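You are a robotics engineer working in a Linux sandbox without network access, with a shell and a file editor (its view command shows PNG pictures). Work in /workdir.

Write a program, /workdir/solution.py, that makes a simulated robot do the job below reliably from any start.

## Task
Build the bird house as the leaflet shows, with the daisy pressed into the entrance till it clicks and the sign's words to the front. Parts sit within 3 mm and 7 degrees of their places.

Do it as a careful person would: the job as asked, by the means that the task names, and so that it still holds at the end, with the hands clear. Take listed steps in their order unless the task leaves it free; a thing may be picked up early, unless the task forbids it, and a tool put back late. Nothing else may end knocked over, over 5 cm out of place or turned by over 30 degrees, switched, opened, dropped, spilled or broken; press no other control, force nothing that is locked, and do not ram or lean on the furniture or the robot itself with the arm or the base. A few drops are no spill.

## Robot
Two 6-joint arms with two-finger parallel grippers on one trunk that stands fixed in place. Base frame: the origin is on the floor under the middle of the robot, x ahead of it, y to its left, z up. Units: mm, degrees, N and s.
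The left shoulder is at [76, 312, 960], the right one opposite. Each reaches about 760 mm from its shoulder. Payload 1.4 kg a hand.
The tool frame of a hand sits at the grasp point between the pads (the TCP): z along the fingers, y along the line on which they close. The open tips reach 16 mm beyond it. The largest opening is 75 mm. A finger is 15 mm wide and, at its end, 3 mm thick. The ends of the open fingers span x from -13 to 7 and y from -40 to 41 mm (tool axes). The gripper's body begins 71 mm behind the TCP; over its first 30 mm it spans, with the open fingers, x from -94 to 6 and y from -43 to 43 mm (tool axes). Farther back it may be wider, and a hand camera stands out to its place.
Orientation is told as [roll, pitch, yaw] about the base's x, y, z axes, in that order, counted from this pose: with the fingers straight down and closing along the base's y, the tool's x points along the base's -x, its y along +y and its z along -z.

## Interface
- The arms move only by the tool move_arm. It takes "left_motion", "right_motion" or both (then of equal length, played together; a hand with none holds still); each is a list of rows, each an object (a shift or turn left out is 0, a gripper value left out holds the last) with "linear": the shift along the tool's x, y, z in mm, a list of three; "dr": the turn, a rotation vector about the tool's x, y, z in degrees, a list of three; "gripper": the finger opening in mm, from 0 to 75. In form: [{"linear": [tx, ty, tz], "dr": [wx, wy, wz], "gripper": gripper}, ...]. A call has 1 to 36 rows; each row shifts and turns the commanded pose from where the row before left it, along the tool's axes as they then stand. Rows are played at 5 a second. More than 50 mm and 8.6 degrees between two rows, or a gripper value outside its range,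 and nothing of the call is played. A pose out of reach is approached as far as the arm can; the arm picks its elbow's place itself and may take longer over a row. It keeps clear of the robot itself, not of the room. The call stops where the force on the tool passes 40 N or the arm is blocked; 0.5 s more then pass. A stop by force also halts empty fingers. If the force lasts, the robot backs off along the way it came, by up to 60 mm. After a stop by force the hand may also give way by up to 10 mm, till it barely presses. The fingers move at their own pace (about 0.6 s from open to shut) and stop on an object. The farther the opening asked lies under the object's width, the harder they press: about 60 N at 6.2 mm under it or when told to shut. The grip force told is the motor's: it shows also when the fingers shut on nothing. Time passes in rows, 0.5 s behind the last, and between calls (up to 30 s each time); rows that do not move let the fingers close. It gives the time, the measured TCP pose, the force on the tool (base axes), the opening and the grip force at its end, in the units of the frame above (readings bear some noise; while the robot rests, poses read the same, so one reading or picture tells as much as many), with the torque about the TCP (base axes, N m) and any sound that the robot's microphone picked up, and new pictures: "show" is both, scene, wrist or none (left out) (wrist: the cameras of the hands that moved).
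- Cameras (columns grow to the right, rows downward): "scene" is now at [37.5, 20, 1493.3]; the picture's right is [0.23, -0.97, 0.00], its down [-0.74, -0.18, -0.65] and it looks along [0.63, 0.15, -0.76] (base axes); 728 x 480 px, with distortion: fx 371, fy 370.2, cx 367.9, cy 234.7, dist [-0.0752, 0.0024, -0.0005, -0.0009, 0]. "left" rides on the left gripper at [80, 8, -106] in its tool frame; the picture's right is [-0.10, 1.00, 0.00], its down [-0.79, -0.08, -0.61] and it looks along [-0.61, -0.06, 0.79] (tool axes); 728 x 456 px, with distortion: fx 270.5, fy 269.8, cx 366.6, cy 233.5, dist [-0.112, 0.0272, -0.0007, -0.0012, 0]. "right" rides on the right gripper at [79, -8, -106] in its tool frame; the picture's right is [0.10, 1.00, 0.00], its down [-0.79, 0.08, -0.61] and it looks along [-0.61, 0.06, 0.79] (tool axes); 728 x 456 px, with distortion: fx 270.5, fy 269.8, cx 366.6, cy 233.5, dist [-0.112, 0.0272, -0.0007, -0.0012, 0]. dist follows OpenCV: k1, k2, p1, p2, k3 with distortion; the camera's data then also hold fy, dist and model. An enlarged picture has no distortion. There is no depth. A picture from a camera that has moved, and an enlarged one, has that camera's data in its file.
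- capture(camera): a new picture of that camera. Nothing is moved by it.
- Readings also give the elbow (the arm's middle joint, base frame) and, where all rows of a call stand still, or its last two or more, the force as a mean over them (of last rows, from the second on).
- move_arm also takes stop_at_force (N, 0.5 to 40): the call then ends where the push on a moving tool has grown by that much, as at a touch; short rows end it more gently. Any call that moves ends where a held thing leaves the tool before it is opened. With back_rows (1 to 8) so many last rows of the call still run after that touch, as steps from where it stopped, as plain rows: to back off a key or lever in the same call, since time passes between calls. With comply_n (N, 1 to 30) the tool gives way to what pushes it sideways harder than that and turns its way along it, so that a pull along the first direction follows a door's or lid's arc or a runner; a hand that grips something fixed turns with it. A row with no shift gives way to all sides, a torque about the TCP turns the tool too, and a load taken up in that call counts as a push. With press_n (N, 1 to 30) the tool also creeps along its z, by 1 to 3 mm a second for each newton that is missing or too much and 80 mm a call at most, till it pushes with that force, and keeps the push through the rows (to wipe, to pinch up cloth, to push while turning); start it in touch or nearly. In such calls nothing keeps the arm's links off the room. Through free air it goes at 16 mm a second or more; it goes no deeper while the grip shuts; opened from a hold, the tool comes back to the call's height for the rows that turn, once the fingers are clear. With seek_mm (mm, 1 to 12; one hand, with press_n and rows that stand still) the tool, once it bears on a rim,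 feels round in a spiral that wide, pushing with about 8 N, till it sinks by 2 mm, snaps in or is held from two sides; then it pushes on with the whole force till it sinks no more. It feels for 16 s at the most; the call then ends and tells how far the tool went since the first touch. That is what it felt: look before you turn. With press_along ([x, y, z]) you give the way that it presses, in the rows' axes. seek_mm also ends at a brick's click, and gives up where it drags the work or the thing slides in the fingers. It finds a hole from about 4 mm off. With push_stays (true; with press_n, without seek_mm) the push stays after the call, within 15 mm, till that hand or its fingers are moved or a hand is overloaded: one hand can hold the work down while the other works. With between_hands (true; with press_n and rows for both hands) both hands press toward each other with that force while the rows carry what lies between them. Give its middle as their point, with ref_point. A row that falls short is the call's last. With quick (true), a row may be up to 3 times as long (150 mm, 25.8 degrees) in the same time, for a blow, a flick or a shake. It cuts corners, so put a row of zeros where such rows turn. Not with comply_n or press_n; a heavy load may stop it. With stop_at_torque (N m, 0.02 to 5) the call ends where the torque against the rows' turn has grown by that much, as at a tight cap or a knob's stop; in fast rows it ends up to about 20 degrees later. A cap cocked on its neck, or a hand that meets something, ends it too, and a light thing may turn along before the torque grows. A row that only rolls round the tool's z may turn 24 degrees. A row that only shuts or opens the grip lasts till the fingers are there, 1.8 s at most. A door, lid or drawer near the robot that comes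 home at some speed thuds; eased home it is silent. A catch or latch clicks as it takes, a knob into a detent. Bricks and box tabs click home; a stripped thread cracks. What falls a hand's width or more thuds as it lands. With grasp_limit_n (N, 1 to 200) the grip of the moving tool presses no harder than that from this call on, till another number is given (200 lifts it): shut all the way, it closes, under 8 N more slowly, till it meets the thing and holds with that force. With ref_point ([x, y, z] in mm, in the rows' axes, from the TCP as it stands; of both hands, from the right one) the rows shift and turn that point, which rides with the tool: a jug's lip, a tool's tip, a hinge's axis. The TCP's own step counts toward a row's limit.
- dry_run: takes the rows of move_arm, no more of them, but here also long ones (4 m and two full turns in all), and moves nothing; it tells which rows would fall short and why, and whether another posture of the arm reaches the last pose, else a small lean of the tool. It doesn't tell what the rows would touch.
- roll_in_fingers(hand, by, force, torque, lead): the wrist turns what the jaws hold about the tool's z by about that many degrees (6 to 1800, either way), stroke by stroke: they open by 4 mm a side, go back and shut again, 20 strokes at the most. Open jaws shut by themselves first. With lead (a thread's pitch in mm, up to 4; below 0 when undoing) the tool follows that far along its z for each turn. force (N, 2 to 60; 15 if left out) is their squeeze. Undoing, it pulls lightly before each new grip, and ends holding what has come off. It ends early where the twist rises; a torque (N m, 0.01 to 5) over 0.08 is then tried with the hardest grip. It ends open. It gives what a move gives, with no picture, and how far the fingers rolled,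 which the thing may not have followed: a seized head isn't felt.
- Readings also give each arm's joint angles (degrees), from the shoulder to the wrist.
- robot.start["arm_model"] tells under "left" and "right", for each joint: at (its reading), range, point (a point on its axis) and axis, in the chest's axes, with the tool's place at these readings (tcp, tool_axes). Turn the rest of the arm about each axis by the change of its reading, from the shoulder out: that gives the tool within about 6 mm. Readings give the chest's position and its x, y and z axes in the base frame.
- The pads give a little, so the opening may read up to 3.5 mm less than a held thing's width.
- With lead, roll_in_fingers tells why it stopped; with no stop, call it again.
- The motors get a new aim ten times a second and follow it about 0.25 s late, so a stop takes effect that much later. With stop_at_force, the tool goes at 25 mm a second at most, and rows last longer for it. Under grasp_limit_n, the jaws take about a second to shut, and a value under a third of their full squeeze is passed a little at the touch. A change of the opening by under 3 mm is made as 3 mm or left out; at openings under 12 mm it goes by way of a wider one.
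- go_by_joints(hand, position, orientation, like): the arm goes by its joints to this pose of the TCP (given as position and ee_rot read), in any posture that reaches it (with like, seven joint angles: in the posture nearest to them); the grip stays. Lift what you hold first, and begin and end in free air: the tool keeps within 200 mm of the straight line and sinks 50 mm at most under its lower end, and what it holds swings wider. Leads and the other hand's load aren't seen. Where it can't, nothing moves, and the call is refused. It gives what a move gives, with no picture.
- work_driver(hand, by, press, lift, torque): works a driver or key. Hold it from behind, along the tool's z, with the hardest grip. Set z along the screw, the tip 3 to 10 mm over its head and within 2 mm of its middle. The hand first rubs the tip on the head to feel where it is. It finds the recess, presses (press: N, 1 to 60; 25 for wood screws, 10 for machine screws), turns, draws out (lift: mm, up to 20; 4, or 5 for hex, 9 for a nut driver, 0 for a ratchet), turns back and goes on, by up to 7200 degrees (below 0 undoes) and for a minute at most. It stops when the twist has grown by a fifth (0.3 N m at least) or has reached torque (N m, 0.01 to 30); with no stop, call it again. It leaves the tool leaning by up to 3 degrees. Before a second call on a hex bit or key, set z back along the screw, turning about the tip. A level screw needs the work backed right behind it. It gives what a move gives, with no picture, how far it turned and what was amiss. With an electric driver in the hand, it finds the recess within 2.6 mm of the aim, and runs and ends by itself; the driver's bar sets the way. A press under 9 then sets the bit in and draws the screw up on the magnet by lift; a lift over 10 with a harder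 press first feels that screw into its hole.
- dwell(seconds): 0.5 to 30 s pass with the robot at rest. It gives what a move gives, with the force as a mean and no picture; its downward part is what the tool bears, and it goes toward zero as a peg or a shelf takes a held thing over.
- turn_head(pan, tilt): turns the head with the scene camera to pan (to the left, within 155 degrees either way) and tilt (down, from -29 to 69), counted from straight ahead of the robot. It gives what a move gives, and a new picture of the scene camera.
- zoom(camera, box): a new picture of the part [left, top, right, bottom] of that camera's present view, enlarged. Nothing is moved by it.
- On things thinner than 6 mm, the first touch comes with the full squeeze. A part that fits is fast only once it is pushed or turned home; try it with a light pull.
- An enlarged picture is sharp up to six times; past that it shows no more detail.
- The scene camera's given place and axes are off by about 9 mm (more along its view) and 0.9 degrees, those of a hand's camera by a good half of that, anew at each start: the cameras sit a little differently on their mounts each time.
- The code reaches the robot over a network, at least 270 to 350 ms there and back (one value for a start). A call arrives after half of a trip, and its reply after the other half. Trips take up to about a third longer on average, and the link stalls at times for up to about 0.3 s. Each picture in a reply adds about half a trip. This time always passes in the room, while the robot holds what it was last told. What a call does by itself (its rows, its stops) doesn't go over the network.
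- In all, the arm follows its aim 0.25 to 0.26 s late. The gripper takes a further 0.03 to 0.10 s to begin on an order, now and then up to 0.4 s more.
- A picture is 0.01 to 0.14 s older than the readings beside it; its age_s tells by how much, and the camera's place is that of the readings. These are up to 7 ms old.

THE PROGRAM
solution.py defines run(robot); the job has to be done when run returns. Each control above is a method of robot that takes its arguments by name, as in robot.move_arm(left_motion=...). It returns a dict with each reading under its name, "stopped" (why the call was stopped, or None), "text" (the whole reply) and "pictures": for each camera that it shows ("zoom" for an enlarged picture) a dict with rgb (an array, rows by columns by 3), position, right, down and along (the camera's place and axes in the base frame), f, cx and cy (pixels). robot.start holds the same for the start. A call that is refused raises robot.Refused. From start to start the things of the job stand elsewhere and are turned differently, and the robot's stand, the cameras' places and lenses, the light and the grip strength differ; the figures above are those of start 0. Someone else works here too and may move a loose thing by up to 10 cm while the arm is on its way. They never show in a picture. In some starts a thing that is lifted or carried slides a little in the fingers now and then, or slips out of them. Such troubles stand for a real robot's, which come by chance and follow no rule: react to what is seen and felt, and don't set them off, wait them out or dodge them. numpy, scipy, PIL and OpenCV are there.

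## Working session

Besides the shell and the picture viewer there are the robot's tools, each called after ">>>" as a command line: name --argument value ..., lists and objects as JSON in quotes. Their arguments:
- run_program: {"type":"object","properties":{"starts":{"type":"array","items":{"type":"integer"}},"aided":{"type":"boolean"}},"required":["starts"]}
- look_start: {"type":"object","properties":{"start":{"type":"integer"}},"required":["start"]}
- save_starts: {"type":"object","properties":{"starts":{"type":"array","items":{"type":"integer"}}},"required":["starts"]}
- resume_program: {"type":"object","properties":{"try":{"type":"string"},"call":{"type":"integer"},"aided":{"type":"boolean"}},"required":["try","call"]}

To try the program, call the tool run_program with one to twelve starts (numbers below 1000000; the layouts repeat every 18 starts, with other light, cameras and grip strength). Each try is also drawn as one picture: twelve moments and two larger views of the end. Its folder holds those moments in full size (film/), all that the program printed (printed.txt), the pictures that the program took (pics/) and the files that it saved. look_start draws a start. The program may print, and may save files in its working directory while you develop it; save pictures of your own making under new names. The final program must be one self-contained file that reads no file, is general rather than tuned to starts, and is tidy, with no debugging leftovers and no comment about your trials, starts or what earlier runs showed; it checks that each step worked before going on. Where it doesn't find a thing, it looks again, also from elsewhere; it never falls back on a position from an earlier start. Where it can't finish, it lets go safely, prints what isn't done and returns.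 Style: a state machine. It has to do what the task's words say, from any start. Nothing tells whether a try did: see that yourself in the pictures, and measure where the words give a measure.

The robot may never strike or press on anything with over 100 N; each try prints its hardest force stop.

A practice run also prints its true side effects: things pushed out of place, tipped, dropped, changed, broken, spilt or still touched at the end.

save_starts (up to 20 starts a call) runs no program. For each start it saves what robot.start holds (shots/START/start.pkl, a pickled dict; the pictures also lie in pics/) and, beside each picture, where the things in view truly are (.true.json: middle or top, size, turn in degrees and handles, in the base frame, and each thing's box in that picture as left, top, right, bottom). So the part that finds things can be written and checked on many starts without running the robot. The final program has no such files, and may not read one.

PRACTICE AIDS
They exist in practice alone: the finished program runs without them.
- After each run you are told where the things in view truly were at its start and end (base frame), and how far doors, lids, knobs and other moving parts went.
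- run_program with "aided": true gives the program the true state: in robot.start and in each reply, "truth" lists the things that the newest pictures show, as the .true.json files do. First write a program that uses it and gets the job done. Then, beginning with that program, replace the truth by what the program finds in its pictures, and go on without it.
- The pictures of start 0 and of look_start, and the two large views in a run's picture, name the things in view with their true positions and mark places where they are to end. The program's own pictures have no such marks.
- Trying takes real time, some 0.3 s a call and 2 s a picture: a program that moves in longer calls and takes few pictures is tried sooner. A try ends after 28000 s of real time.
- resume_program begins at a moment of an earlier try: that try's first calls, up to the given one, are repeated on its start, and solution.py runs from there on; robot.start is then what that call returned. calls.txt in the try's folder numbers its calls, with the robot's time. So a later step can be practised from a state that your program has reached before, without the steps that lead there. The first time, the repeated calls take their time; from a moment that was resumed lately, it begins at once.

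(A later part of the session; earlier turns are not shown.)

```bash
cd /workdir; cat src/c_parts.py src/d_arm.py
```

```text
# ---------------------------------------------------------------- the kit
# Each part has x to its right and y to its back, and its origin where it bears on what carries it.

def mirrored(half):
    """A whole outline from its right half, which is listed from the bottom up."""
    return list(half) + [(-x, z) for x, z in half[::-1] if x]


def peg(width, thick, length, taper=0.8):
    return slab(mirrored([(width / 2 - taper, -length), (width / 2, 2.5 - length), (width / 2, 0)]), thick)


def on_faces(outline, thick):
    return [mark(outline, side * thick / 2, UPRIGHT) for side in (-1, 1)]


POST_HOLES = [(42, 64), (-42, 64), (42, -20), (-42, -20)]
PLATE = Shape([block(200, 160, -16, 0)],
              [mark(rectangle(13, 13, x, y), 0) for x, y in POST_HOLES]
              + [mark(rectangle(41, 5, x, -68), 0) for x in (-60, 60)] + [mark(rectangle(9, 5, -73.5, -46), 0)]
              + [mark(oval(24, 13, x, y, 20), 0) for x, y in ((2, -38), (-2, -54), (2, -70))])

POST_SIDE = np.array([(10, -10, 0), (10, -2.6, 0), (5.7, -2.6, 0), (5.7, 2.6, 0), (10, 2.6, 0)])
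POST = Shape([Prism(np.concatenate([apply(turn(Z * 90 * k), POST_SIDE)[:, :2] for k in range(4)]), 0, 100),
              peg(12, 12, 11)], (), 2.5)
WALL = Shape([slab(mirrored([(34, 0), (35.5, 3), (35.5, 97), (34, 100)]), 4)], (), 2.5)
GABLE_OUTLINE = mirrored([(34, 0), (35.5, 3), (35.5, 119), (0, 154)])
GABLE = Shape([slab(GABLE_OUTLINE, 4)], (), 2.5)
ENTRANCE_HEIGHT = 84
ENTRANCE = Shape([slab(GABLE_OUTLINE, 4)],
                 [rim for size in (25, 28, 39) for rim in on_faces(oval(size, size, 0, ENTRANCE_HEIGHT), 4)], 2.5)
PICKET = np.array(mirrored([(5, 0), (5, 33), (0, 40)]))
FENCE = Shape([slab(PICKET + (x, 0), 5) for x in (-24, -8, 8, 24)]
              + [block(64, 4, low, low + 7) for low in (0, 20)] + [peg(40, 4, 11)], (), 1.5)
SIGN = Shape([peg(8, 4, 11.5), block(15, 11, 0, 4), block(12, 4, 4, 46), slab(oval(48, 32, 0, 60), 6)], (), 1.5)
BIRD = Shape([peg(6, 6, 11.5, 0.5), Prism(oval(12, 12, corners=16), 0, 3.6), slab(oval(30, 21, 0, 14), 14),
              slab(oval(14, 14, 12, 26.5), 12), slab([(18.5, 23.7), (25.5, 25.7), (18.5, 28.3)], 5),
              slab([(-13.5, 14.5), (-8.5, 21.5), (-22.5, 31.5), (-27.3, 24.5)], 6)], (), 1.2)
PETAL = oval(16, 12.4, 19.3, 0, 16)
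DAISY = Shape([Prism(ring(24, 17), -9, 0), Prism(ring(30, 17), 0, 15)]
              + [Prism(PETAL, 0, 3, turn(Z * 45 * k)) for k in range(8)], (), 1.5)
ROOF_SLOPE = [(0, 0), (66, -66), (69.5, -62.5), (3.5, 3.5)]
ROOF = Shape([slab(ROOF_SLOPE, 122), slab([(-x, z) for x, z in ROOF_SLOPE[::-1]], 122), block(14, 122, 2, 26),
              block(14, 78, -22, -10)], [mark(rectangle(7, 7), 26)])

BOARD = Shape([block(280, 300, -6, 0)], (), 6)
TABLE_TOP, BOARD_TOP, PLATE_TOP = 750.0, 756.0, 766.0

# Colours, as the two contrasts of View.tones less those of the table.
LAWN, BROWN, GREEN, WHITE = (0.47, 0.17), (-0.39, 0.32), (0.2, 0.14), (0.03, -0.09)
PINK, BLUE, YELLOW = (-0.3, 0.0), (0.6, -0.5), (-0.22, 0.8)


@dataclasses.dataclass(eq=False)
class Grasp:
    """The hand's pose in a part's frame, and the part's width between the fingers."""
    hand: np.ndarray
    width: float
    tilt: float = 0.0
    cost: float = 0.0


def grasps(point, closing, width, depth=6.0, cost=0.0, turns=(0, 180)):
    """Ways for the hand to hold a point of a part, at many tilts; closing is the heading of the closing line."""
    return [Grasp(tool_pose(point, closing - 90 + flip, tilt) @ shift(0, 0, -depth), width, tilt, cost)
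            for flip in turns for tilt in range(-120, 121, 10)]


def tip_grasps(point, width, thick, cost, turns=(0, 180)):
    """Ways to hold a part across its width with the fingers' corners alone, as it lies on one of its faces."""
    found = []
    for flip, side, slant in itertools.product(turns, (-1, 1), range(-50, 51, 10)):
        tilt = side * (90 - slant)
        corner = (side * np.clip(slant / 3, -6, 6), 0, 16)
        low = apply(standing(*point, flip - 90), (side * (thick / 2 - 1.7), 0, 0))
        found.append(Grasp(tool_pose(low, flip - 90, tilt) @ shift(-np.array(corner)), width, tilt, cost))
    return found


def ranked(holds, tilt, leeway=30):
    """The grasps, with a cost for straying from a tilt, best first."""
    return sorted((dataclasses.replace(g, cost=g.cost + (abs(g.tilt - tilt) / leeway) ** 1.5) for g in holds),
                  key=lambda g: g.cost)


def hull(*solids):
    return Shape(solids, (), 9)


def lying(height, middle, sides=(90, -90)):
    """A part's poses on its faces, about the point of the table under its middle."""
    return [shift(0, 0, height) @ turn(X * side) @ shift(0, 0, -middle) for side in sides]


class Kind:
    """A kind of part.

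    shape, solid: its look and its rough solid; patch: the part of it that has the colour. twins: in how many turns about its z it is the same.
    rests: its poses on a flat top. mouth: its points that first meet its place, sink mm before it is home.
    slack: how far these may be off in x and y. wobble: how far it may sit off its place (mm and degrees).
    tilt: the hand's tilt that suits it best.
    """

    def __init__(self, name, shape, solid, colour, twins, rests, mouth, sink, slack, wobble, holds, tilt=25,
                 patch=None, rolls=False):
        self.rolls, self.topples = rolls, 10 < sink < 20
        self.name, self.shape, self.solid, self.colour, self.rests = name, shape, solid, colour, rests
        self.mouth, self.sink, self.slack, self.wobble = np.array(mouth, float), sink, np.array(slack), wobble
        self.twins = [turn(Z * 360 * k / twins) for k in range(twins)]
        self.grasps = ranked(holds, tilt)
        self.balls = np.c_[solid.points, np.zeros(len(solid.points))]
        self.patch = solid if patch is None else hull(*shape.solids[patch])


PEG_WOBBLE, PANEL_WOBBLE = (0.5, 0.5, 0.5, 1, 1, 3), (0.8, 0.6, 0.5, 1, 0.8, 1)
PANEL_MOUTH = [(-34, 0, 0), (34, 0, 0)]
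GABLE_SOLID = hull(slab(mirrored([(35.5, 0), (35.5, 119), (0, 154)]), 4))


def gable_grasps(turns):
    return (grasps((0, 0, 126), 90, 4, turns=turns) + grasps((0, 0, 112), 90, 4, 6, 0.2, turns)
            + grasps((0, 0, 112), 0, 71, 9, 1.5, turns) + tip_grasps((0, 0, 112), 71, 4, 4, turns))


A_POST = Kind("post", POST, hull(block(20, 20, 0, 100), block(12, 12, -11, 0)), WHITE, 4,
              lying(10, 50, (90,)) + [shift(0, 0, 11)], [(0, 0, -11)], 11, (0.5, 0.5), PEG_WOBBLE,
              grasps((0, 0, 80), 90, 20, 3, turns=(0,)) + grasps((0, 0, 80), 90, 20, 11, 2, (0,)))
A_WALL = Kind("side wall", WALL, hull(block(71, 4, 0, 100)), GREEN, 2,
              lying(2, 50, (90,)), PANEL_MOUTH, 100, (1.3, 0.45), PANEL_WOBBLE,
              grasps((0, 0, 82), 90, 4, turns=(0,)) + grasps((0, 0, 89), 90, 4, 6, 0.4, (0,))
              + grasps((-12, 0, 87), 90, 4, 6, 0.8) + tip_grasps((0, 0, 85), 71, 4, 4, (0,)))
A_GABLE = Kind("plain gable", GABLE, GABLE_SOLID, GREEN, 2,
               lying(2, 70, (90,)), PANEL_MOUTH, 100, (1.3, 0.45), PANEL_WOBBLE, gable_grasps((0,)))
AN_ENTRANCE = Kind("entrance gable", ENTRANCE, GABLE_SOLID, GREEN, 1,
                   lying(2, 70), PANEL_MOUTH, 100, (1.3, 0.45), PANEL_WOBBLE, gable_grasps((0, 180)))
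A_DAISY = Kind("daisy", DAISY, hull(Prism(oval(24, 24, corners=8), -9, 0), Prism(oval(55, 55, corners=12), 0, 2),
                                    Prism(oval(30, 30, corners=24), 0, 15)), YELLOW, 8,
               [shift(0, 0, 9), shift(0, 0, 15) @ turn(X * 180)], [(0, 0, -9)], 9, (0.5, 0.5), PEG_WOBBLE,
               [g for closing in (0, 15, 30) for g in grasps((0, 0, 9.7), closing, 30, 12, turns=(0,))], 0,
               slice(1, 2), True)
A_SIGN = Kind("sign", SIGN, hull(block(8, 4, -11.5, 0), block(15, 11, 0, 4), block(12, 4, 4, 46),
                                 slab(oval(48, 32, 0, 60, 12), 6)), PINK, 1,
              lying(4.3, 35), [(0, 0, -11.5)], 11.5, (0.7, 0.4), PEG_WOBBLE,
              grasps((0, 0, 60), 90, 6) + grasps((0, 0, 60), 0, 48, 5, 0.5) + tip_grasps((0, 0, 60), 48, 6, 4),
              patch=slice(3, 4))
A_FENCE = Kind("fence", FENCE, hull(block(64, 5, 0, 27), block(58, 5, 27, 40), block(40, 4, -11, 0)), WHITE, 2,
               lying(2.5, 15, (90,)), [(-19, 0, -11), (19, 0, -11)], 11, (0.7, 0.4), (0.5, 0.5, 0.5, 2, 0.5, 1),
               grasps((0, 0, 24), 90, 5, turns=(0,)) + grasps((0, 0, 22), 0, 64, 5, 0.6, (0,))
               + [g for x in (12, 22) for g in grasps((x, 0, 26), 90, 5, 8, x / 40)]
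               + tip_grasps((0, 0, 23.5), 64, 5, 4, (0,)))
A_ROOF = Kind("roof", ROOF, hull(*ROOF.solids), WHITE, 2,
              [shift(0, 0, 66)], [(0, -39, -22), (0, 39, -22)], 22, (2.0, 0.7), (1, 1, 1, 1.5, 2, 1.5),
              grasps((0, 0, 13), 0, 14, 11, turns=(0,)))
A_BIRD = Kind("bird", BIRD, hull(block(6, 6, -11.5, 0), block(12, 12, 0, 4), slab(oval(30, 21, 0, 14, 8), 14),
                                 block(14, 12, 20, 33.5, 12), block(52, 6, 22, 30, -1)), BLUE, 1,
              [shift(0, 0, 11.5)] + lying(7, 14), [(0, 0, -11.5)], 11.5, (0.5, 0.45), (0.5, 0.5, 0.5, 2, 2, 4),
              grasps((0, 0, 15), 90, 14, 8) + grasps((-0.9, 0, 25), 0, 52.8, 7, 1.0)
              + tip_grasps((-0.9, 0, 25), 52.8, 14, 2), patch=slice(2, 6), rolls=True)

STEADYING = ranked(grasps((0, 0, 131), 90, 4), 70, 15)

# The leaflet's steps: each part, its place on the plate, and the earlier steps whose parts guide it there.
Step = collections.namedtuple("Step", "kind slot guides")
STEPS = [Step(A_POST, shift(x, y, 0), ()) for x, y in POST_HOLES] + [
    Step(A_WALL, standing(42, 22, 0, 90), (2, 0)), Step(A_WALL, standing(-42, 22, 0, 90), (3, 1)),
    Step(A_GABLE, shift(0, 64, 0), (1, 0)), Step(AN_ENTRANCE, shift(0, -20, 0), (3, 2)),
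    Step(A_DAISY, shift(0, -22, ENTRANCE_HEIGHT) @ UPRIGHT, (7,)), Step(A_SIGN, shift(-73.5, -46, 0), ()),
    Step(A_FENCE, shift(-60, -68, 0), ()), Step(A_FENCE, shift(60, -68, 0), ()),
    Step(A_ROOF, shift(0, 22, 154), (7, 6)), Step(A_BIRD, shift(0, 22, 180), (12,))]

# The holders on the two boards: the part that each carries, its place, and its width, depth and height.
HOLDERS = {"left": [(A_POST, (x, -110, 12), (24, 24, 12)) for x in (105, 35, -35, -105)]
           + [(A_WALL, (x, -20, 0), (84, 16, 20)) for x in (65, -65)]
           + [(A_GABLE, (-65, 90, 0), (84, 16, 20)), (AN_ENTRANCE, (65, 90, 0), (84, 16, 20))],
           "right": [(A_SIGN, (95, -30, 12), (20, 16, 12)), (A_BIRD, (100, 85, 12), (18, 18, 12))]
           + [(A_FENCE, (x, -110, 12), (52, 16, 12)) for x in (-85, 15)]}
BOARDS = {side: Shape(BOARD.solids + [block(w, d, 0, h, x, y) for _, (x, y, _), (w, d, h) in holders], (), 5)
          for side, holders in HOLDERS.items()}


# ---------------------------------------------------------------- arms

JOINTS = [0, 1, 3, 4, 5, 6]
STIFFNESS = np.array([80, 80, 80, 15, 10, 10])  # N m per radian


class Chain:
    """The joints of one arm."""

    def __init__(self, model, chest):
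        self.rest = np.array(model["at"])[JOINTS]
        self.range = np.array(model["range"])[JOINTS]
        self.points = np.array(model["point"])[JOINTS] + chest
        self.axes = unit(np.array(model["axis"])[JOINTS])
        self.tool = frame(Rotation.from_matrix(np.array(model["tool_axes"]).T).as_matrix(), model["tcp"] + chest)
        self.skews = np.array([np.cross(np.eye(3), axis) for axis in self.axes])
        self.squares = self.skews @ self.skews

    def forward(self, joints):
        """Tool poses, and the joints' points and axes, for rows of joint angles."""
        angles = np.radians(joints - self.rest)[..., None, None]
        turns = np.eye(3) + np.sin(angles) * self.skews + (1 - np.cos(angles)) * self.squares
        links = np.tile(np.eye(4), (len(joints), 6, 1, 1))
        links[..., :3, :3] = turns
        links[..., :3, 3] = self.points - np.einsum("njab,jb->nja", turns, self.points)
        for k in range(1, 6):
            links[:, k] = links[:, k - 1] @ links[:, k]
        points = np.einsum("njab,jb->nja", links[..., :3, :3], self.points) + links[..., :3, 3]
        return links[:, 5] @ self.tool, points, np.einsum("njab,jb->nja", links[..., :3, :3], self.axes)

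    def solve(self, poses):
        """Joint angles for tool poses, and how far each misses its pose."""
        poses = np.array(poses).reshape(-1, 4, 4)
        side = self.axes[0, 2]
        away = poses[:, :3, 3] - self.points[0]
        heading = np.degrees(np.arctan2(away[:, 1], away[:, 0]))
        twist = wrap(np.degrees(np.arctan2(-poses[:, 0, 1], poses[:, 1, 1])) - heading)
        joints = np.tile([0.0, 50.0, 75.0, 35.0, 90.0, 0.0], (len(poses), 1))
        joints[:, 0], joints[:, 5] = side * heading, -side * twist
        for _ in range(16):
            tools, points, axes = self.forward(joints)
            miss = np.c_[poses[:, :3, 3] - tools[:, :3, 3],
                         200 * Rotation.from_matrix(poses[:, :3, :3] @ tools[:, :3, :3].swapaxes(1, 2)).as_rotvec()]
            if norm(miss).max() < 0.05:
                break
            slopes = np.concatenate([np.cross(axes, tools[:, None, :3, 3] - points), 200 * axes], 2)
            step = np.degrees(np.linalg.solve(slopes @ slopes.swapaxes(1, 2) + 40 * np.eye(6),
                                              slopes @ miss[..., None]))[..., 0]
            joints += step * np.minimum(1, 25 / (np.abs(step).max(1, keepdims=True) + 1e-9))
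        return joints, norm(miss)

    def room(self, joints):
        room = np.minimum(joints - self.range[:, 0], self.range[:, 1] - joints).min(1)
        return np.minimum(room, (joints[:, 2] - 15) / 2)


SIDEWAYS = frame(np.array([Y, Z, X]).T)
FINGER_FACE = np.array([(0.6, 14.7), (2.55, 14.7), (7.7, -12.7), (22.15, -46.5), (0.6, -46.5)])
FINGER_MARKS = {side: Shape([], [mark(FINGER_FACE * (side, 1), 6.0, SIDEWAYS)], 1.0) for side in (-1, 1)}
FINGER_PROFILE = np.array([(-0.7, 17), (3.5, 17), (9, -12), (24.5, -47), (26, -62), (1, -62)])
FINGER_BLADE = np.array([(7, 17), (-7, 17), (-52, -33), (-88, -55), (-88, -62), (7, -62)])
FINGERS = {side: Shape([Prism(FINGER_PROFILE * (side, 1), -6, 7, SIDEWAYS), slab(FINGER_BLADE, 4, 1.5 * side)], (), 50)
           for side in (-1, 1)}
PALM = Shape([block(102, 90, -90, -59, -43)], (), 50)


def finger_rim(points):
    return (points[:, 2] > -45) & ((np.abs(points[:, 1]) > 1) | (points[:, 2] > 14.6))


class Arm:
    """One arm with its hand and camera. It learns where the hand truly is from what that camera sees.

    The unknowns are six joint offsets, six joint gains, a shift of the shoulder and a shift and turn of the tool.
    """

    SPREAD = np.r_[1.3, 1, 1, 3, 3, 3, [0.5] * 6, 12, 12, 4, [2.5] * 3, [0.4] * 3]
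    NOISE = np.r_[[0.9] * 3, [0.18] * 3]

    def __init__(self, link, name):
        start = link.robot.start
        self.link, self.name, self.side = link, name, 1 if name == "left" else -1
        self.chain = Chain(start["arm_model"][name], np.array(start["chest position"]))
        self.shoulder = self.chain.points[0]
        self.lens = View(start["pictures"][name])
        self.mount = inv(self.read) @ self.lens.pose
        self.errors, self.covariance = np.zeros(len(self.SPREAD)), np.diag(self.SPREAD ** 2)
        self.aim = self.read

    def reading(self, key):
        return self.link.latest[f"{self.name}_{key}"]

    @property
    def read(self):
        angles = Rotation.from_euler("xyz", self.reading("ee_rot"), degrees=True)
        return frame(angles.as_matrix(), self.reading("position")) @ DOWN

    @property
    def joints(self):
        return np.array(self.reading("joint angles"))[JOINTS]

    @property
    def gap(self):
        return self.reading("finger_gap")

    @property
    def force(self):
        return np.array(self.reading("force"))

    @property
    def pose(self):
        return self.model(self.read, self.joints, self.errors)

    @property
    def lag(self):
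        """Where the aim lies, seen from the hand."""
        return inv(self.read) @ self.aim

    def bent(self, joints, errors):
        return joints + errors[:6] + errors[6:12] * (joints - (0, 40, 70, 50, 90, 0)) / 50

    def model(self, read, joints, errors):
        plain, true = self.chain.forward(np.array([joints, self.bent(joints, errors)]))[0]
        return shift(errors[12:15]) @ true @ inv(plain) @ read @ nudge(errors[15:])

    def forward(self, joints):
        """True tool poses, and the joints' points and axes, for rows of joint readings."""
        tools, points, axes = self.chain.forward(self.bent(joints, self.errors))
        return shift(self.errors[12:15]) @ tools @ nudge(self.errors[15:]), points + self.errors[12:15], axes

    def solve(self, goals):
        """Joint readings for true poses, and for each the degrees left to the nearest end of a joint's way."""
        joints, miss = self.chain.solve(shift(-self.errors[12:15]) @ np.array(goals) @ inv(nudge(self.errors[15:])))
        joints = 2 * joints - self.bent(joints, self.errors)
        return joints, np.where(miss < 1, self.chain.room(joints), -20 - miss)

    def reads_for(self, goals):
        """The readings at which the hand is truly at the goals."""
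        joints = self.solve(goals)[0]
        return [read @ inv(self.model(read, q, self.errors)) @ goal
                for goal, q, read in zip(goals, joints, self.chain.forward(joints)[0])]

    def strain(self, force, point=None):
        """The lead of the aim at which the soft joints exert a force (through a point) and no twist."""
        joints = self.joints
        tools, points, axes = self.forward(joints[None])
        levers = ((tools[0, :3, 3] if point is None else point) - points[0]) / 1000
        bend = np.degrees(np.cross(axes[0], levers) @ force / STIFFNESS)
        here, there = self.chain.forward(np.array([joints, joints + bend]))[0]
        return inv(here) @ there

    def learn(self, pose):
        """Takes in that the hand has been seen at this pose."""
        read, joints = self.read, self.joints
        for _ in range(2):
            guess = self.model(read, joints, self.errors)
            slopes = np.array([offset(guess, self.model(read, joints, self.errors + step)) / 0.1
                               for step in np.eye(len(self.errors)) * 0.1]).T
            spread = slopes @ self.covariance @ slopes.T + np.diag(2 * self.NOISE ** 2)
            gain = self.covariance @ slopes.T @ np.linalg.inv(spread)
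            self.errors = self.errors + gain @ offset(guess, pose)
            self.covariance = self.covariance - gain @ slopes @ self.covariance
        self.covariance += np.diag((0.02 * self.SPREAD) ** 2)

    def cover(self, pose=np.eye(4)):
        """What of the hand may hide things from its camera."""
        return [(FINGERS[s], pose @ shift(0, s * self.gap / 2, 0)) for s in (-1, 1)] + [(PALM, pose)]

    def picture(self, points=None, margin=12):
        """A picture, placed in the tool's frame; enlarged so that it holds the points (in that frame) if given."""
        if points is None:
            view = self.link.capture(self.name)
        else:
            view = self.link.enlarge(self.name, self.lens, apply(inv(self.mount), points), margin)
        view.pose = self.mount
        return view

    def calibrate(self):
        """Finds where the camera sits on the hand, from the outline of the fingers at two openings."""
        items, given = [], self.mount
        for opening in (20, 75):
            self.grip(opening)
            view = self.picture([(6, y, z) for y in (-45, 45) for z in (16, -30)])
            items += [(view, FINGER_MARKS[s], lambda v, at=shift(0, s * self.gap / 2, 0):
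                       given @ inv(nudge(v)) @ inv(given) @ at, (), finger_rim) for s in (-1, 1)]
        fit = Fit(items, [5, 5, 8, 0.4, 0.4, 0.4])
        fit.search(grid((11, 0.6), (11, 0.6), (18, 1.5), None, None, None), 2.4).refine((12, 8, 5, 3, 2, 2))
        if fit.support > 0.5:
            self.mount = given @ nudge(fit.value)
        return fit.support > 0.5

    def rows(self, reads, speed):
        """Rows that take the aim through poses, starting and ending gently."""
        poses = [self.aim] + list(reads)
        lengths = [max(norm(d[:3]) / speed, norm(d[3:]) / min(7.5, speed / 3.5), 1e-6)
                   for d in map(offset, poses[:-1], poses[1:])]
        counts = np.maximum(1, np.ceil(lengths)).astype(int)
        steps = []
        for k, count in enumerate(counts):
            marks = list(np.arange(1, count + 1) / count)
            if k == 0 and lengths[k] > 0.9:
                marks.insert(0, 0.35 / count)
            if k == len(counts) - 1 and lengths[k] > 0.9:
                marks.insert(-1, 1 - 0.3 / count)
            steps += [between(poses[k], poses[k + 1], share) for share in marks]
        return steps

    def motion(self, steps):
        return [{"linear": d[:3].tolist(), "dr": d[3:].tolist()} for d in map(offset, [self.aim] + steps, steps)]

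    def play(self, steps, opening=None, **options):
        """Takes the aim through these poses, one to a row where it can. Tells whether nothing stopped it."""
        steps = [between(a, b, (k + 1) / count) for a, b in zip([self.aim] + steps, steps)
                 for count in [1 + int(max(norm(offset(a, b).reshape(2, 3)) / (48, 8.3)))] for k in range(count)]
        for first in range(0, len(steps), 36):
            part = steps[first:first + 36]
            rows = self.motion(part)
            if opening is not None:
                rows[0]["gripper"] = float(opening)
            reply = self.link.call("move_arm", **{f"{self.name}_motion": rows}, **options)
            cut = reply["stopped"] is not None or "out of reach" in reply["text"]
            self.aim = self.read if cut else part[-1]
            if cut:
                return False
        return True

    def grip(self, opening, **options):
        self.play([self.aim], opening, **options)

    def go(self, *goals, speed=30, lag=np.eye(4), **options):
        """Moves through true poses, allowing for a lag."""
        return self.play(self.rows([read @ lag for read in self.reads_for(goals)], speed), **options)

    def settle(self, goal, within=1.0):
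        """Corrects the aim until the hand is at the goal."""
        wanted = self.reads_for([goal])[0]
        for _ in range(5):
            miss = offset(self.read, wanted)
            if norm(miss[:3]) < within and norm(miss[3:]) < within:
                return
            self.play(self.rows([self.aim @ nudge(miss * (1.0 if norm(miss[:3]) > 3 else 0.75))], 10))


class Link:
    """The line to the robot; it keeps the latest readings."""

    def __init__(self, robot):
        self.robot, self.latest = robot, dict(robot.start)

    def call(self, control, **arguments):
        try:
            reply = getattr(self.robot, control)(**arguments)
        except self.robot.Refused as refusal:
            raise Trouble(f"the robot refused a call ({refusal})") from refusal
        if "left_position" in reply:
            self.latest = reply
        return reply

    def capture(self, camera):
        return View(self.call("capture", camera=camera)["pictures"][camera])

    def enlarge(self, camera, lens, points, margin):
        """An enlarged picture that holds the points, which are given in the camera's axes."""
        pixels = lens.pixels(np.asarray(points))
        size = np.array([lens.width, lens.height])
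        low, high = (pixels.min(0) - margin).clip(0, size), (pixels.max(0) + margin).clip(0, size)
        half = size * max(((high - low) / size).max(), 1 / 6) / 2
        if half[0] > 0.42 * size[0]:
            return self.capture(camera)
        middle = ((low + high) / 2).clip(half, size - half)
        box = [int(round(v)) for v in (*(middle - half), *(middle + half))]
        return View(self.call("zoom", camera=camera, box=box)["pictures"]["zoom"])
```

```bash
cd /workdir; cat src/e_plan.py src/f_scene.py
```

```text
# ---------------------------------------------------------------- planning clear moves

def finger_balls():
    """Small balls (x, y, z, radius) over both faces of the finger that closes from +y."""
    rows = []
    for z in (16, 12, 7, 1, -6, -14, -23, -33, -45, -57):
        back = np.interp(z, (-55, -33, 16), (-88, -52, -6))
        thick = np.interp(z, (-60, -46, -12, 16), (24, 22, 7.7, 2.5))
        margin = np.interp(z, (-50, 16), (3, 1))
        for x in np.linspace(back, 6, 3 + int((6 - back) / 14)):
            rows += [(x, 0, z, 1), (x, thick, z, margin)]
    return np.array(rows)


FINGER_BALLS = finger_balls()
BODY_BALLS = np.array([(x, y, z, 11) for x in np.linspace(-87, -1, 6) for y in np.linspace(-36, 36, 5)
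                       for z in (-68, -94)]
                      + [(-44, 0, -120, 50), (-44, 0, -160, 55), (90, 0, -118, 28), (60, 0, -122, 16),
                         (30, 0, -125, 16)])
TABLE = hull(block(2000, 2400, 700, TABLE_TOP, 800)), np.eye(4)
STAND = hull(block(340, 830, 600, 900)), np.eye(4)
SURROUNDINGS = [TABLE, STAND]
SCENERY = hull(Prism([(190, TABLE_TOP), (420, TABLE_TOP), (300, 1040)], -220, 230, UPRIGHT),
               block(220, 220, TABLE_TOP, 860, 130, -590), block(400, 900, TABLE_TOP, 1050, 540, -700))


def hand_balls(opening):
    finger = FINGER_BALLS + (0, opening / 2, 0, 0)
    return np.concatenate([finger, finger * (1, -1, 1, 1), BODY_BALLS])


def placed(balls, poses):
    """The balls at each of several poses."""
    poses = np.array(poses).reshape(-1, 4, 4)
    centres = balls[:, :3] @ poses[:, :3, :3].swapaxes(1, 2) + poses[:, None, :3, 3]
    return np.concatenate([centres, np.broadcast_to(balls[:, 3:], centres.shape[:2] + (1,))], 2)


def arm_balls(arm, joints, balls):
    """The hand's balls and those of the forearm, for rows of joint readings."""
    tools, points, _ = arm.forward(np.reshape(joints, (-1, 6)))
    share = np.linspace(0, 1, 5)[:, None]
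    forearm = points[:, 2:3] * (1 - share) + points[:, 3:4] * share
    return np.concatenate([placed(balls, tools), np.concatenate([forearm, np.full((len(tools), 5, 1), 52)], 2)], 1)


class Room:
    """What stands in the way: shapes at their poses, and the balls of the other arm."""

    FAR = 36.0

    def __init__(self, things, balls=None):
        self.solids, self.balls = [(solid, inv(pose)) for shape, pose in things for solid in shape.solids], balls

    def gap(self, balls):
        """For each row of balls the least distance to anything."""
        flat = balls.reshape(-1, 4)
        gap = np.full(len(flat), self.FAR)
        reach = flat[:, 3:] + self.FAR
        for solid, back in self.solids:
            p = apply(solid.back @ back, flat[:, :3])
            near = (p + reach > (*solid.outline.min(0), solid.low)) & (p - reach < (*solid.outline.max(0), solid.high))
            near = np.flatnonzero(near.all(1))
            if len(near):
                gap[near] = np.minimum(gap[near], solid.depth(apply(back, flat[near, :3])) - flat[near, 3])
        if self.balls is not None:
            for ball in self.balls:
                gap = np.minimum(gap, norm(flat[:, :3] - ball[:3]) - flat[:, 3] - ball[3])
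        return gap.reshape(balls.shape[:-1]).min(-1)


def route(arm, goal, room, balls, margin=14.0):
    """True poses that lead the hand clear to the goal, by way of raised postures where needed; or None."""
    (end,), (slack,) = arm.solve([goal])
    if slack < 0:
        return None
    ends = np.array([arm.joints, end])
    end_gaps, end_places = room.gap(arm_balls(arm, ends, balls)), arm.forward(ends)[0][:, :3, 3]
    legs = {}

    def leg(a, b):
        if (a, b) not in legs:
            steps = int(np.abs(np.subtract(a, b) * (3, 3, 2, 1.5, 1.5, 1)).max() / 7) + 2
            joints = np.linspace(a, b, steps)
            away = norm(arm.forward(joints)[0][:, None, :3, 3] - end_places)
            needed = np.minimum(margin, (end_gaps - 1.5 + 0.15 * away).min(1))
            legs[a, b] = joints[1:] if (room.gap(arm_balls(arm, joints, balls)) >= needed).all() else None
        return legs[a, b]

    def raised(joints, lift, fold):
        joints = joints + (0, -lift - fold, fold, lift, 0, 0)
        return tuple(joints.clip(arm.chain.range[:, 0] + 5, arm.chain.range[:, 1] - 5) if lift else joints)

    lifts = [(0, 0)] + [(lift, fold) for lift in (4, 9, 15, 24, 35) for fold in (0, 18)]
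    for first, second in sorted(itertools.product(lifts, lifts), key=np.sum):
        stations = [tuple(ends[0]), raised(ends[0], *first), raised(ends[1], *second), tuple(ends[1])]
        pairs = [(a, b) for a, b in zip(stations, stations[1:]) if a != b]
        if all(leg(*pair) is not None for pair in pairs[::2] + pairs[1::2]):
            return [pose for pair in pairs for pose in arm.forward(leg(*pair))[0]][:-1] + [goal]
    return None


Way = collections.namedtuple("Way", "cost part back")
Plan = collections.namedtuple("Plan", "cost arm grasp pick place goal")
PICK_PLAY, PLACE_PLAY, RISE, HOVER = 14, 8, 35, 18


def opening_for(grasp, play):
    return min(75, grasp.width + play)


def backs(hand, length=45.0):
    """The shifts by which an open hand may leave a part: along its fingers, or more upward."""
    return [unit(up * Z - hand[:3, 2]) * length for up in (0, 1.5)]


@functools.cache
def usable_grasps(arm, kind):
    """The grasps at which the open hand is clear of the part itself and its camera sees the part's mouth."""
    own = Room([(kind.solid, np.eye(4))])
    return [g for g in kind.grasps if own.gap(placed(hand_balls(opening_for(g, PICK_PLAY)), g.hand))[0] > 0
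            and arm.lens.inside(arm.lens.pixels(apply(inv(g.hand @ arm.mount), kind.mouth)), 14).all()]


def ways(arm, kind, chosen, pose, out, room, play, twins=None):
    """For each chosen grasp that works with the part at this pose, its best Way. The shift out frees the part."""
    options = [(grasp, pose @ twin) for grasp in chosen for twin in twins or kind.twins
               if (pose @ twin @ grasp.hand)[2, 2] < 0.1]
    if not options:
        return {}
    hands = np.array([part @ grasp.hand for grasp, part in options])
    joints, slack = arm.solve(hands)
    clear = (slack > 3) & (room.gap(arm_balls(arm, joints, BODY_BALLS)) > 0.5)
    options, hands = list(itertools.compress(options, clear)), hands[clear]
    if not options:
        return {}
    stations = np.array([[hand, shift(out / 2) @ hand, shift(out) @ hand]
                         + [shift(back * share) @ hand for back in backs(hand) for share in (0.3, 0.6, 1)]
                         for hand in hands])
    joints, slack = arm.solve(stations.reshape(-1, 4, 4))
    found = {}
    for (grasp, part), hand, joints, slack in zip(options, hands, joints.reshape(-1, 9, 6), slack.reshape(-1, 9)):
        if slack[:3].min() < 3:
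            continue
        balls = arm_balls(arm, joints, hand_balls(opening_for(grasp, play)))
        gap = room.gap(balls)
        gap[3:][Room([(kind.solid, part)]).gap(balls[3:]) <= 0] = 0
        for n, back in enumerate(backs(hand)):
            used = [0, 1, 2, 3 + 3 * n, 4 + 3 * n, 5 + 3 * n]
            if slack[used].min() > 3 and gap[used].min() > 0.5:
                cost = 8 / slack[used].min() + 4 / (1 + gap[used].min()) + n * (-0.5 if grasp.width > 66 else 0.1)
                if grasp not in found or cost < found[grasp].cost:
                    found[grasp] = Way(cost, part, back)
    return found


def pick_ways(arm, part, chosen, room):
    """The ways in which the arm can take a part; of a part that it holds, the one in which it has it."""
    if part.held:
        return {arm.present_grasp(): Way(0, None, None)} if arm.part is part else {}
    return ways(arm, part.kind, chosen, part.pose, part.out, room, PICK_PLAY)


def place_ways(arm, kind, chosen, goal, room, play=PLACE_PLAY):
    return ways(arm, kind, chosen, goal.pose, goal.out, room, play)


def best_plan(arm, picks, places, goal):
    return min((Plan(grasp.cost + picks[grasp].cost + places[grasp].cost + goal.cost, arm, grasp, picks[grasp],
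                     places[grasp], goal) for grasp in picks if grasp in places), key=cost_of, default=None)


def cost_of(option):
    return np.inf if option is None else option.cost


def direct_plan(arms, part, goal, room):
    """The best way to take a part to its goal with one grasp; or None."""
    best = None
    for arm in arms:
        usable = usable_grasps(arm, part.kind)
        for first in range(0, 1 if part.held else len(usable), 16):
            if cost_of(best) < usable[first].cost + goal.cost + 1:
                break
            picks = pick_ways(arm, part, usable[first:first + 16], room)
            best = min(best, best_plan(arm, picks, place_ways(arm, part.kind, picks, goal, room), goal), key=cost_of)
    return best


def detour_plan(arms, part, goal, stops, room):
    """The first leg of a way to the goal on which the part is put down and taken anew, once or twice; or None."""
    def at(place, play):
        return {arm: place_ways(arm, part.kind, usable_grasps(arm, part.kind), place, room, play) for arm in arms}

    def leg(picks, places, end):
        return min((best_plan(arm, picks[arm], places[arm], end) for arm in arms), key=cost_of)

    picks = {arm: pick_ways(arm, part, usable_grasps(arm, part.kind), room) for arm in arms}
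    at_goal = at(goal, PLACE_PLAY)
    if not any(picks.values()) or not any(at_goal.values()):
        return None
    at_stops = [at(stop, PICK_PLAY) for stop in stops]
    firsts = [leg(picks, {arm: place_ways(arm, part.kind, picks[arm], stop, room) for arm in arms}
                  if part.held else found, stop) for stop, found in zip(stops, at_stops)]
    onward = [cost_of(leg(found, at_goal, goal)) for found in at_stops]
    totals = np.add(list(map(cost_of, firsts)), onward)
    if not np.isfinite(totals).any():
        totals = np.array([first.cost + min([cost_of(leg(found, other, stop)) + cost for stop, other, cost
                                             in zip(stops, at_stops, onward) if cost < np.inf], default=np.inf)
                           if first else np.inf for first, found in zip(firsts, at_stops)])
    return firsts[totals.argmin()]._replace(cost=totals.min()) if np.isfinite(totals).any() else None


# ---------------------------------------------------------------- what stands where

MAP_STEP, MAP_LEVEL = 3.0, 753.0
MAP_CORNER = np.array([130.0, -720.0])
MAP = np.stack(np.meshgrid(np.arange(MAP_CORNER[0], 860, MAP_STEP), np.arange(MAP_CORNER[1], 720, MAP_STEP),
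                           [MAP_LEVEL]), -1)[:, :, 0]
BASES = {"plate": PLATE, **BOARDS}
SURE = 0.47


class Chart:
    """A view laid flat on the table, in which things are looked for by their colour and size."""

    def __init__(self, view):
        self.eye = view.pose[:3, 3]
        points = apply(inv(view.pose), MAP)
        pixels = view.pixels(points)
        self.shown = view.inside(pixels) & (points[..., 2] > 0.5 * norm(points))
        self.tones = np.log(view.sample(view.soft(0.8), pixels)) @ TONES
        tones = self.tones[self.shown]
        self.table = np.median(tones[tones[:, 0] >= np.median(tones[:, 0])], 0)

    def likeness(self, colour):
        away = norm(self.tones[..., 1:] - self.table[1:] - colour) / (0.04 + 0.4 * norm(colour))
        return np.float32(np.exp(-away ** 2) * self.shown)

    def changes(self, other):
        return np.float32(np.clip(norm(cv2.GaussianBlur(self.tones - other.tones, (0, 0), 0.8)) / 0.05 - 1, 0, 1))

    def outlines(self, shape, pose):
        """The chart's polygons that a shape covers."""
        found = []
        for solid in shape.solids:
            rays = apply(pose, solid.edges()[:, 0]) - self.eye
            flat = self.eye[:2] + rays[:, :2] * ((MAP_LEVEL - self.eye[2]) / np.minimum(rays[:, 2:], -20))
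            found.append(cv2.convexHull(np.float32((flat - MAP_CORNER) / MAP_STEP))[:, 0])
        return found

    def mask(self, things, size=MAP.shape[:2], corner=0):
        mask = np.zeros(size, np.float32)
        for shape, pose in things:
            for outline in self.outlines(shape, pose):
                cv2.fillConvexPoly(mask, np.int32((outline - corner) * 16), 1.0, shift=4)
        return mask

    def likely(self, likeness, shape, poses, places=4):
        """Shifts each pose to where its shape covers most of the likeness. Gives the best ones, place by place."""
        found = []
        for pose in poses:
            points = np.concatenate(self.outlines(shape, pose))
            corner = np.floor(points.min(0)) - 5
            stamp = self.mask([(shape, pose)], np.int32(points.max(0) - corner + 6)[::-1], corner)
            rim = cv2.dilate(stamp, np.ones((7, 7))) - stamp
            scores = cv2.filter2D(likeness, -1, stamp / stamp.sum() - 0.7 * rim / rim.sum(), anchor=(0, 0),
                                  borderType=cv2.BORDER_CONSTANT)
            scale = MAP_STEP * (self.eye[2] - apply(pose, shape.middle)[2]) / (self.eye[2] - MAP_LEVEL)
            for _ in range(places):
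                _, score, _, cell = cv2.minMaxLoc(scores)
                cv2.circle(scores, cell, 15, -1.0, -1)
                found.append((score, shift(*(cell - corner) * scale, 0) @ pose))
        groups = []
        for score, pose in sorted(found, key=lambda pair: -pair[0]):
            near = [g for g in groups if norm(apply(g[0], shape.middle) - apply(pose, shape.middle)) < 40]
            if near:
                near[0].append(pose)
            elif score > 0.08 and len(groups) < places:
                groups.append([pose])
        return groups


class Part:
    """A part of the kit. Once built in, it has a step of the leaflet and a seat on the plate.

    A loose one has a pose, if that is known, and the shift out that frees it; last is where it was last seen.
    """

    def __init__(self, kind):
        self.kind, self.pose, self.step, self.seat = kind, None, None, None
        self.out, self.held, self.last = Z * RISE, False, None

    def lose(self, last):
        self.pose, self.step, self.out, self.held, self.last = None, None, Z * RISE, False, last


class Place:
    """Where a part can be put: a slot on a base, with the step of the leaflet that this does, if any."""

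    def __init__(self, scene, base, slot, sink, step=None, guides=(), cost=0.0):
        self.base, self.slot, self.sink, self.step, self.guides, self.cost = base, slot, sink, step, guides, cost
        self.pose = scene.bases[base] @ slot
        self.out = self.pose[:3, 2] * (sink + HOVER) if sink else Z * RISE


class Scene:
    """The plate, the boards and the parts, as the head's camera shows them."""

    def __init__(self, link):
        self.link, self.bases, self.parts = link, {}, [Part(step.kind) for step in STEPS]
        self.mounting, self.view, self.chart = np.eye(4), None, None

    @property
    def middle(self):
        return (self.bases["left"][:3, 3] + self.bases["right"][:3, 3]) / 2

    def built(self, step):
        return next((part for part in self.parts if part.step == step), None)

    def pose_of(self, part, plate=None):
        return part.pose if part.step is None else (self.bases["plate"] if plate is None else plate) @ part.seat

    def standing(self, *but):
        return [part for part in self.parts if part not in but and not part.held and self.pose_of(part) is not None]

    def cover(self, *but, plate=None):
        """What may hide things from a camera."""
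        return ([(part.kind.shape, self.pose_of(part, plate)) for part in self.standing(*but)]
                + [(BASES[name], plate if name == "plate" and plate is not None else pose)
                   for name, pose in self.bases.items() if name not in but])

    def obstacles(self, *but):
        return (SURROUNDINGS + [(SCENERY, shift(*self.middle[:2], 0))]
                + [(BASES[name], pose) for name, pose in self.bases.items() if name not in but]
                + [(part.kind.solid, self.pose_of(part)) for part in self.standing(*but)])

    def house(self, *but):
        """The built-in parts as one shape on the plate."""
        return Shape([solid.moved(part.seat) for part in self.standing(*but) if part.step is not None
                      for solid in part.kind.shape.solids])

    def under(self, point):
        """The name of the base that lies under a point, or None for the bare table."""
        return next((name for name, pose in self.bases.items()
                     if BASES[name].solids[0].holds(apply(inv(pose), [point])[:, :2])[0]), None)

    def ground(self, point):
        name = self.under(point)
        return TABLE_TOP if name is None else self.bases[name][2, 3]

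    def close_view(self, shape, pose, margin=10):
        view = self.link.enlarge("scene", self.view, apply(inv(self.view.pose) @ pose, shape.points), margin)
        view.pose = self.view.pose
        return view

    def look(self, pan=0.0):
        self.view = View(self.link.call("turn_head", pan=pan, tilt=52)["pictures"]["scene"])
        self.view.pose = self.view.pose @ self.mounting

    def survey(self):
        """Brings all places up to date; the arms have to be out of the way."""
        first, before = not self.bases, self.chart
        self.look()
        self.find_bases(Chart(self.view), 8.0 if first else 0.3)
        if first:
            self.level()
        self.chart = Chart(self.view)
        changes = None if first or before is None else self.chart.changes(before)
        for part in self.standing():
            if part.step is None and changes is not None:
                mask = self.chart.mask([(part.kind.solid, part.pose)])
                if (changes * mask).sum() > 0.1 * mask.sum():
                    self.confirm(part)
        self.inspect()
        self.find_in_holders()
        for part in self.missing():
            self.hunt(part, self.chart, changes, self.close_view)

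    def missing(self):
        return [part for part in self.parts if self.pose_of(part) is None and not part.held]

    def inspect(self):
        """Makes sure that the built-in parts are still in their seats."""
        built = [part for part in self.standing() if part.step is not None]
        view = built and self.close_view(self.house(), self.bases["plate"], 12)
        for part in built:
            pose = self.pose_of(part)
            seen = locate([view], part.kind.shape, pose, np.array(part.kind.wobble) * 2, None, self.cover(part), pose)

    def find_bases(self, chart, height_spread):
        spread = (8, 8, height_spread, height_spread / 6, height_spread / 6, 5)
        for name in BASES:
            shape, cover = BASES[name], [(p.kind.shape, self.pose_of(p)) for p in self.standing()] + [STAND]
            for guesses in self.base_guesses(chart, name):
                view = self.close_view(shape, guesses[0], 20) if name == "plate" else self.view
                best = locate([view], shape, guesses, spread, flat_span(12, 1.5, 6, 1.5), cover)
                if best.support > SURE:
                    self.bases[name] = standing(*best.pose[:2, 3], guesses[0][2, 3], yaw_of(best.pose))
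                    break
            else:
                raise Trouble(f"the {name if name == 'plate' else name + ' board'} is not to be seen")

    def base_guesses(self, chart, name):
        if name in self.bases:
            yield [self.bases[name]]
        if name == "plate":
            poses = [standing(450, 0, PLATE_TOP, yaw) for yaw in range(0, 180, 6)]
            for group in chart.likely(chart.likeness(LAWN), PLATE, poses, 2):
                yield [group[0], group[0] @ turn(Z * 180)]
        else:
            side = 1 if name == "left" else -1
            likeness = chart.likeness(BROWN) * np.float32(side * (MAP[..., 1] - self.bases["plate"][1, 3]) > 0)
            poses = [standing(450, 300 * side, BOARD_TOP, yaw) for yaw in range(-120, -59, 3)]
            for group in chart.likely(likeness, BOARD, poses, 2):
                yield group[:1]

    def level(self):
        """Corrects the camera's height and lean, so that the plate and the boards lie on the table."""
        names = list(self.bases)
        views = [self.close_view(BASES[name], self.bases[name]) for name in names]

        def tilted(v):
            return about(self.middle, nudge(np.r_[0, 0, v[:3], 0]))

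        def moved(v, k):
            return self.bases[names[k]] @ standing(v[3 + 3 * k], v[4 + 3 * k], 0, v[5 + 3 * k])

        items = [(view, BASES[name], lambda v, k=k: tilted(v) @ moved(v, k), [STAND])
                 for k, name in enumerate(names) for view in (self.view, views[k])]
        fit = Fit(items[::2], [10, 1, 1] + [10, 10, 2] * 3).refine((10, 7, 5, 3))
        fit.items = Fit(items, fit.spread).items
        fit.refine((5, 3, 2, 2))
        pose = inv(tilted(fit.value)) @ self.view.pose
        self.bases = {name: moved(fit.value, k) for k, name in enumerate(names)}
        self.mounting, self.view.pose = self.mounting @ inv(self.view.pose) @ pose, pose

    def sight(self, part, view, guesses, lean=0.5):
        return locate([view], part.kind.shape, guesses, (5, 5, lean + 0.5, lean, lean, 8), flat_span(7, 1, 9, 3),
                      self.cover(part))

    def confirm(self, part):
        seen = self.sight(part, self.close_view(part.kind.shape, part.pose), part.pose)
        if seen.support > SURE:
            part.pose = seen.pose
        else:
            part.lose(part.pose)

    def home(self):
        """Where the plate goes next: between the boards, and once it faces the robot, within easy reach."""
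        near, far = (70, 80) if abs(wrap(yaw_of(self.bases["plate"]) + 90)) < 30 else (50, 40)
        x, y, _ = self.middle
        return standing(np.clip(430, x - near, x + far), y, PLATE_TOP, -90)

    def open_steps(self):
        return [step for step in range(len(STEPS)) if self.built(step) is None]

    def slot(self, step):
        kind, slot, guides = STEPS[step]
        return Place(self, "plate", slot, kind.sink, step, guides)

    def holders(self, kind, *but):
        """The places in those of a kind's holders that hold no part."""
        places = [Place(self, side, shift(place), size[2] if kind.sink > 50 else kind.sink)
                  for side in BOARDS for other, place, size in HOLDERS[side] if other is kind]
        return [place for place in places if self.vacant(place, *but)]

    def vacant(self, place, *but):
        return all(norm((place.pose - self.pose_of(part))[:3, 3]) > 10 for part in self.standing(*but))

    def sockets(self, part, goal):
        """Where a part can be stood up on its way to its goal: holders, and the open slots of its kind."""
        places = [Place(self, place.base, place.slot @ turn(Z * yaw), place.sink, cost=2)
                  for place in self.holders(part.kind, part)
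                  for yaw in range(0, 360 // len(part.kind.twins), 90 if part.kind is A_BIRD else 180)]
        places += [Place(self, "plate", STEPS[step].slot, part.kind.sink, cost=2) for step in self.open_steps()
                   if STEPS[step].kind is part.kind and not STEPS[step].guides and step != goal.step]
        return [place for place in places if self.vacant(place, part)]

    def rests(self, part):
        """Where a part can be laid down on the boards, well clear of everything."""
        kind, places = part.kind, []
        for side, rest, yaw in itertools.product(BOARDS, kind.rests, range(0, 360, 45)):
            if kind.topples and rest[2, 2] > 0.9:
                continue
            slots = [standing(x, y, 0, yaw) @ rest for x in range(-105, 106, 35) for y in range(-105, 106, 35)]
            poses = self.bases[side] @ np.array(slots)
            balls = placed(kind.balls, poses)
            inside = (np.abs(placed(kind.balls, slots)[..., :2]) < (135, 145)).all((1, 2))
            balls[..., 2] = BOARD_TOP + 10
            gaps = Room([(shape, pose) for shape, pose in self.obstacles(part) if shape is not BOARDS[side]]
                        + [(hull(*BOARDS[side].solids[1:]), self.bases[side])]).gap(balls) * inside
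            merit = np.minimum(gaps, 20) - 0.03 * norm(poses[:, :2, 3] - self.bases["plate"][:2, 3])
            if gaps[merit.argmax()] > 8:
                places.append(Place(self, side, slots[merit.argmax()], 0, cost=4))
        return places

    def find_in_holders(self):
        guessed = []
        for part in self.missing():
            for place in self.holders(part.kind)[:1]:
                part.pose = place.pose
                guessed.append(part)
        for part in guessed:
            guesses = [part.pose @ turn(Z * yaw) for yaw in ((0, 90, 180, 270) if part.kind is A_BIRD else (0,))]
            best = self.sight(part, self.close_view(part.kind.shape, part.pose), guesses)
            part.pose = best.pose if best.support > SURE else None

    def hunt(self, part, chart, changes, close_view):
        """Looks for a part everywhere, in all the ways in which it can lie."""
        kind = part.kind
        side = "left" if any(holder[0] is kind for holder in HOLDERS["left"]) else "right"
        near = self.bases[side][:2, 3] if part.last is None else part.last[:2, 3]
        poses = [standing(*near, MAP_LEVEL, yaw) @ rest for rest in kind.rests
                 for yaw in range(0, 360 // len(kind.twins) if abs(rest[2, 2]) > 0.9 else 360, 15)]
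        free = 1 - chart.mask([(p.kind.solid, self.pose_of(p)) for p in self.standing()])
        free *= np.abs(MAP[..., 1] - self.middle[1]) < 580
        likeness = chart.likeness(kind.colour) * free
        for likeness in ([] if changes is None else [(likeness + 0.3 * free) * changes]) + [likeness]:
            for group in chart.likely(likeness, kind.patch, poses):
                middle = apply(group[0], kind.shape.middle)
                lift = self.ground(middle) - MAP_LEVEL
                raised = shift((chart.eye - middle) * lift / (chart.eye - middle)[2])
                view = close_view(kind.shape, raised @ group[0], 14)
                best = self.sight(part, view, raised @ np.array(group[:48]), 2)
                if best.support > SURE:
                    part.pose = best.pose
                    return
```

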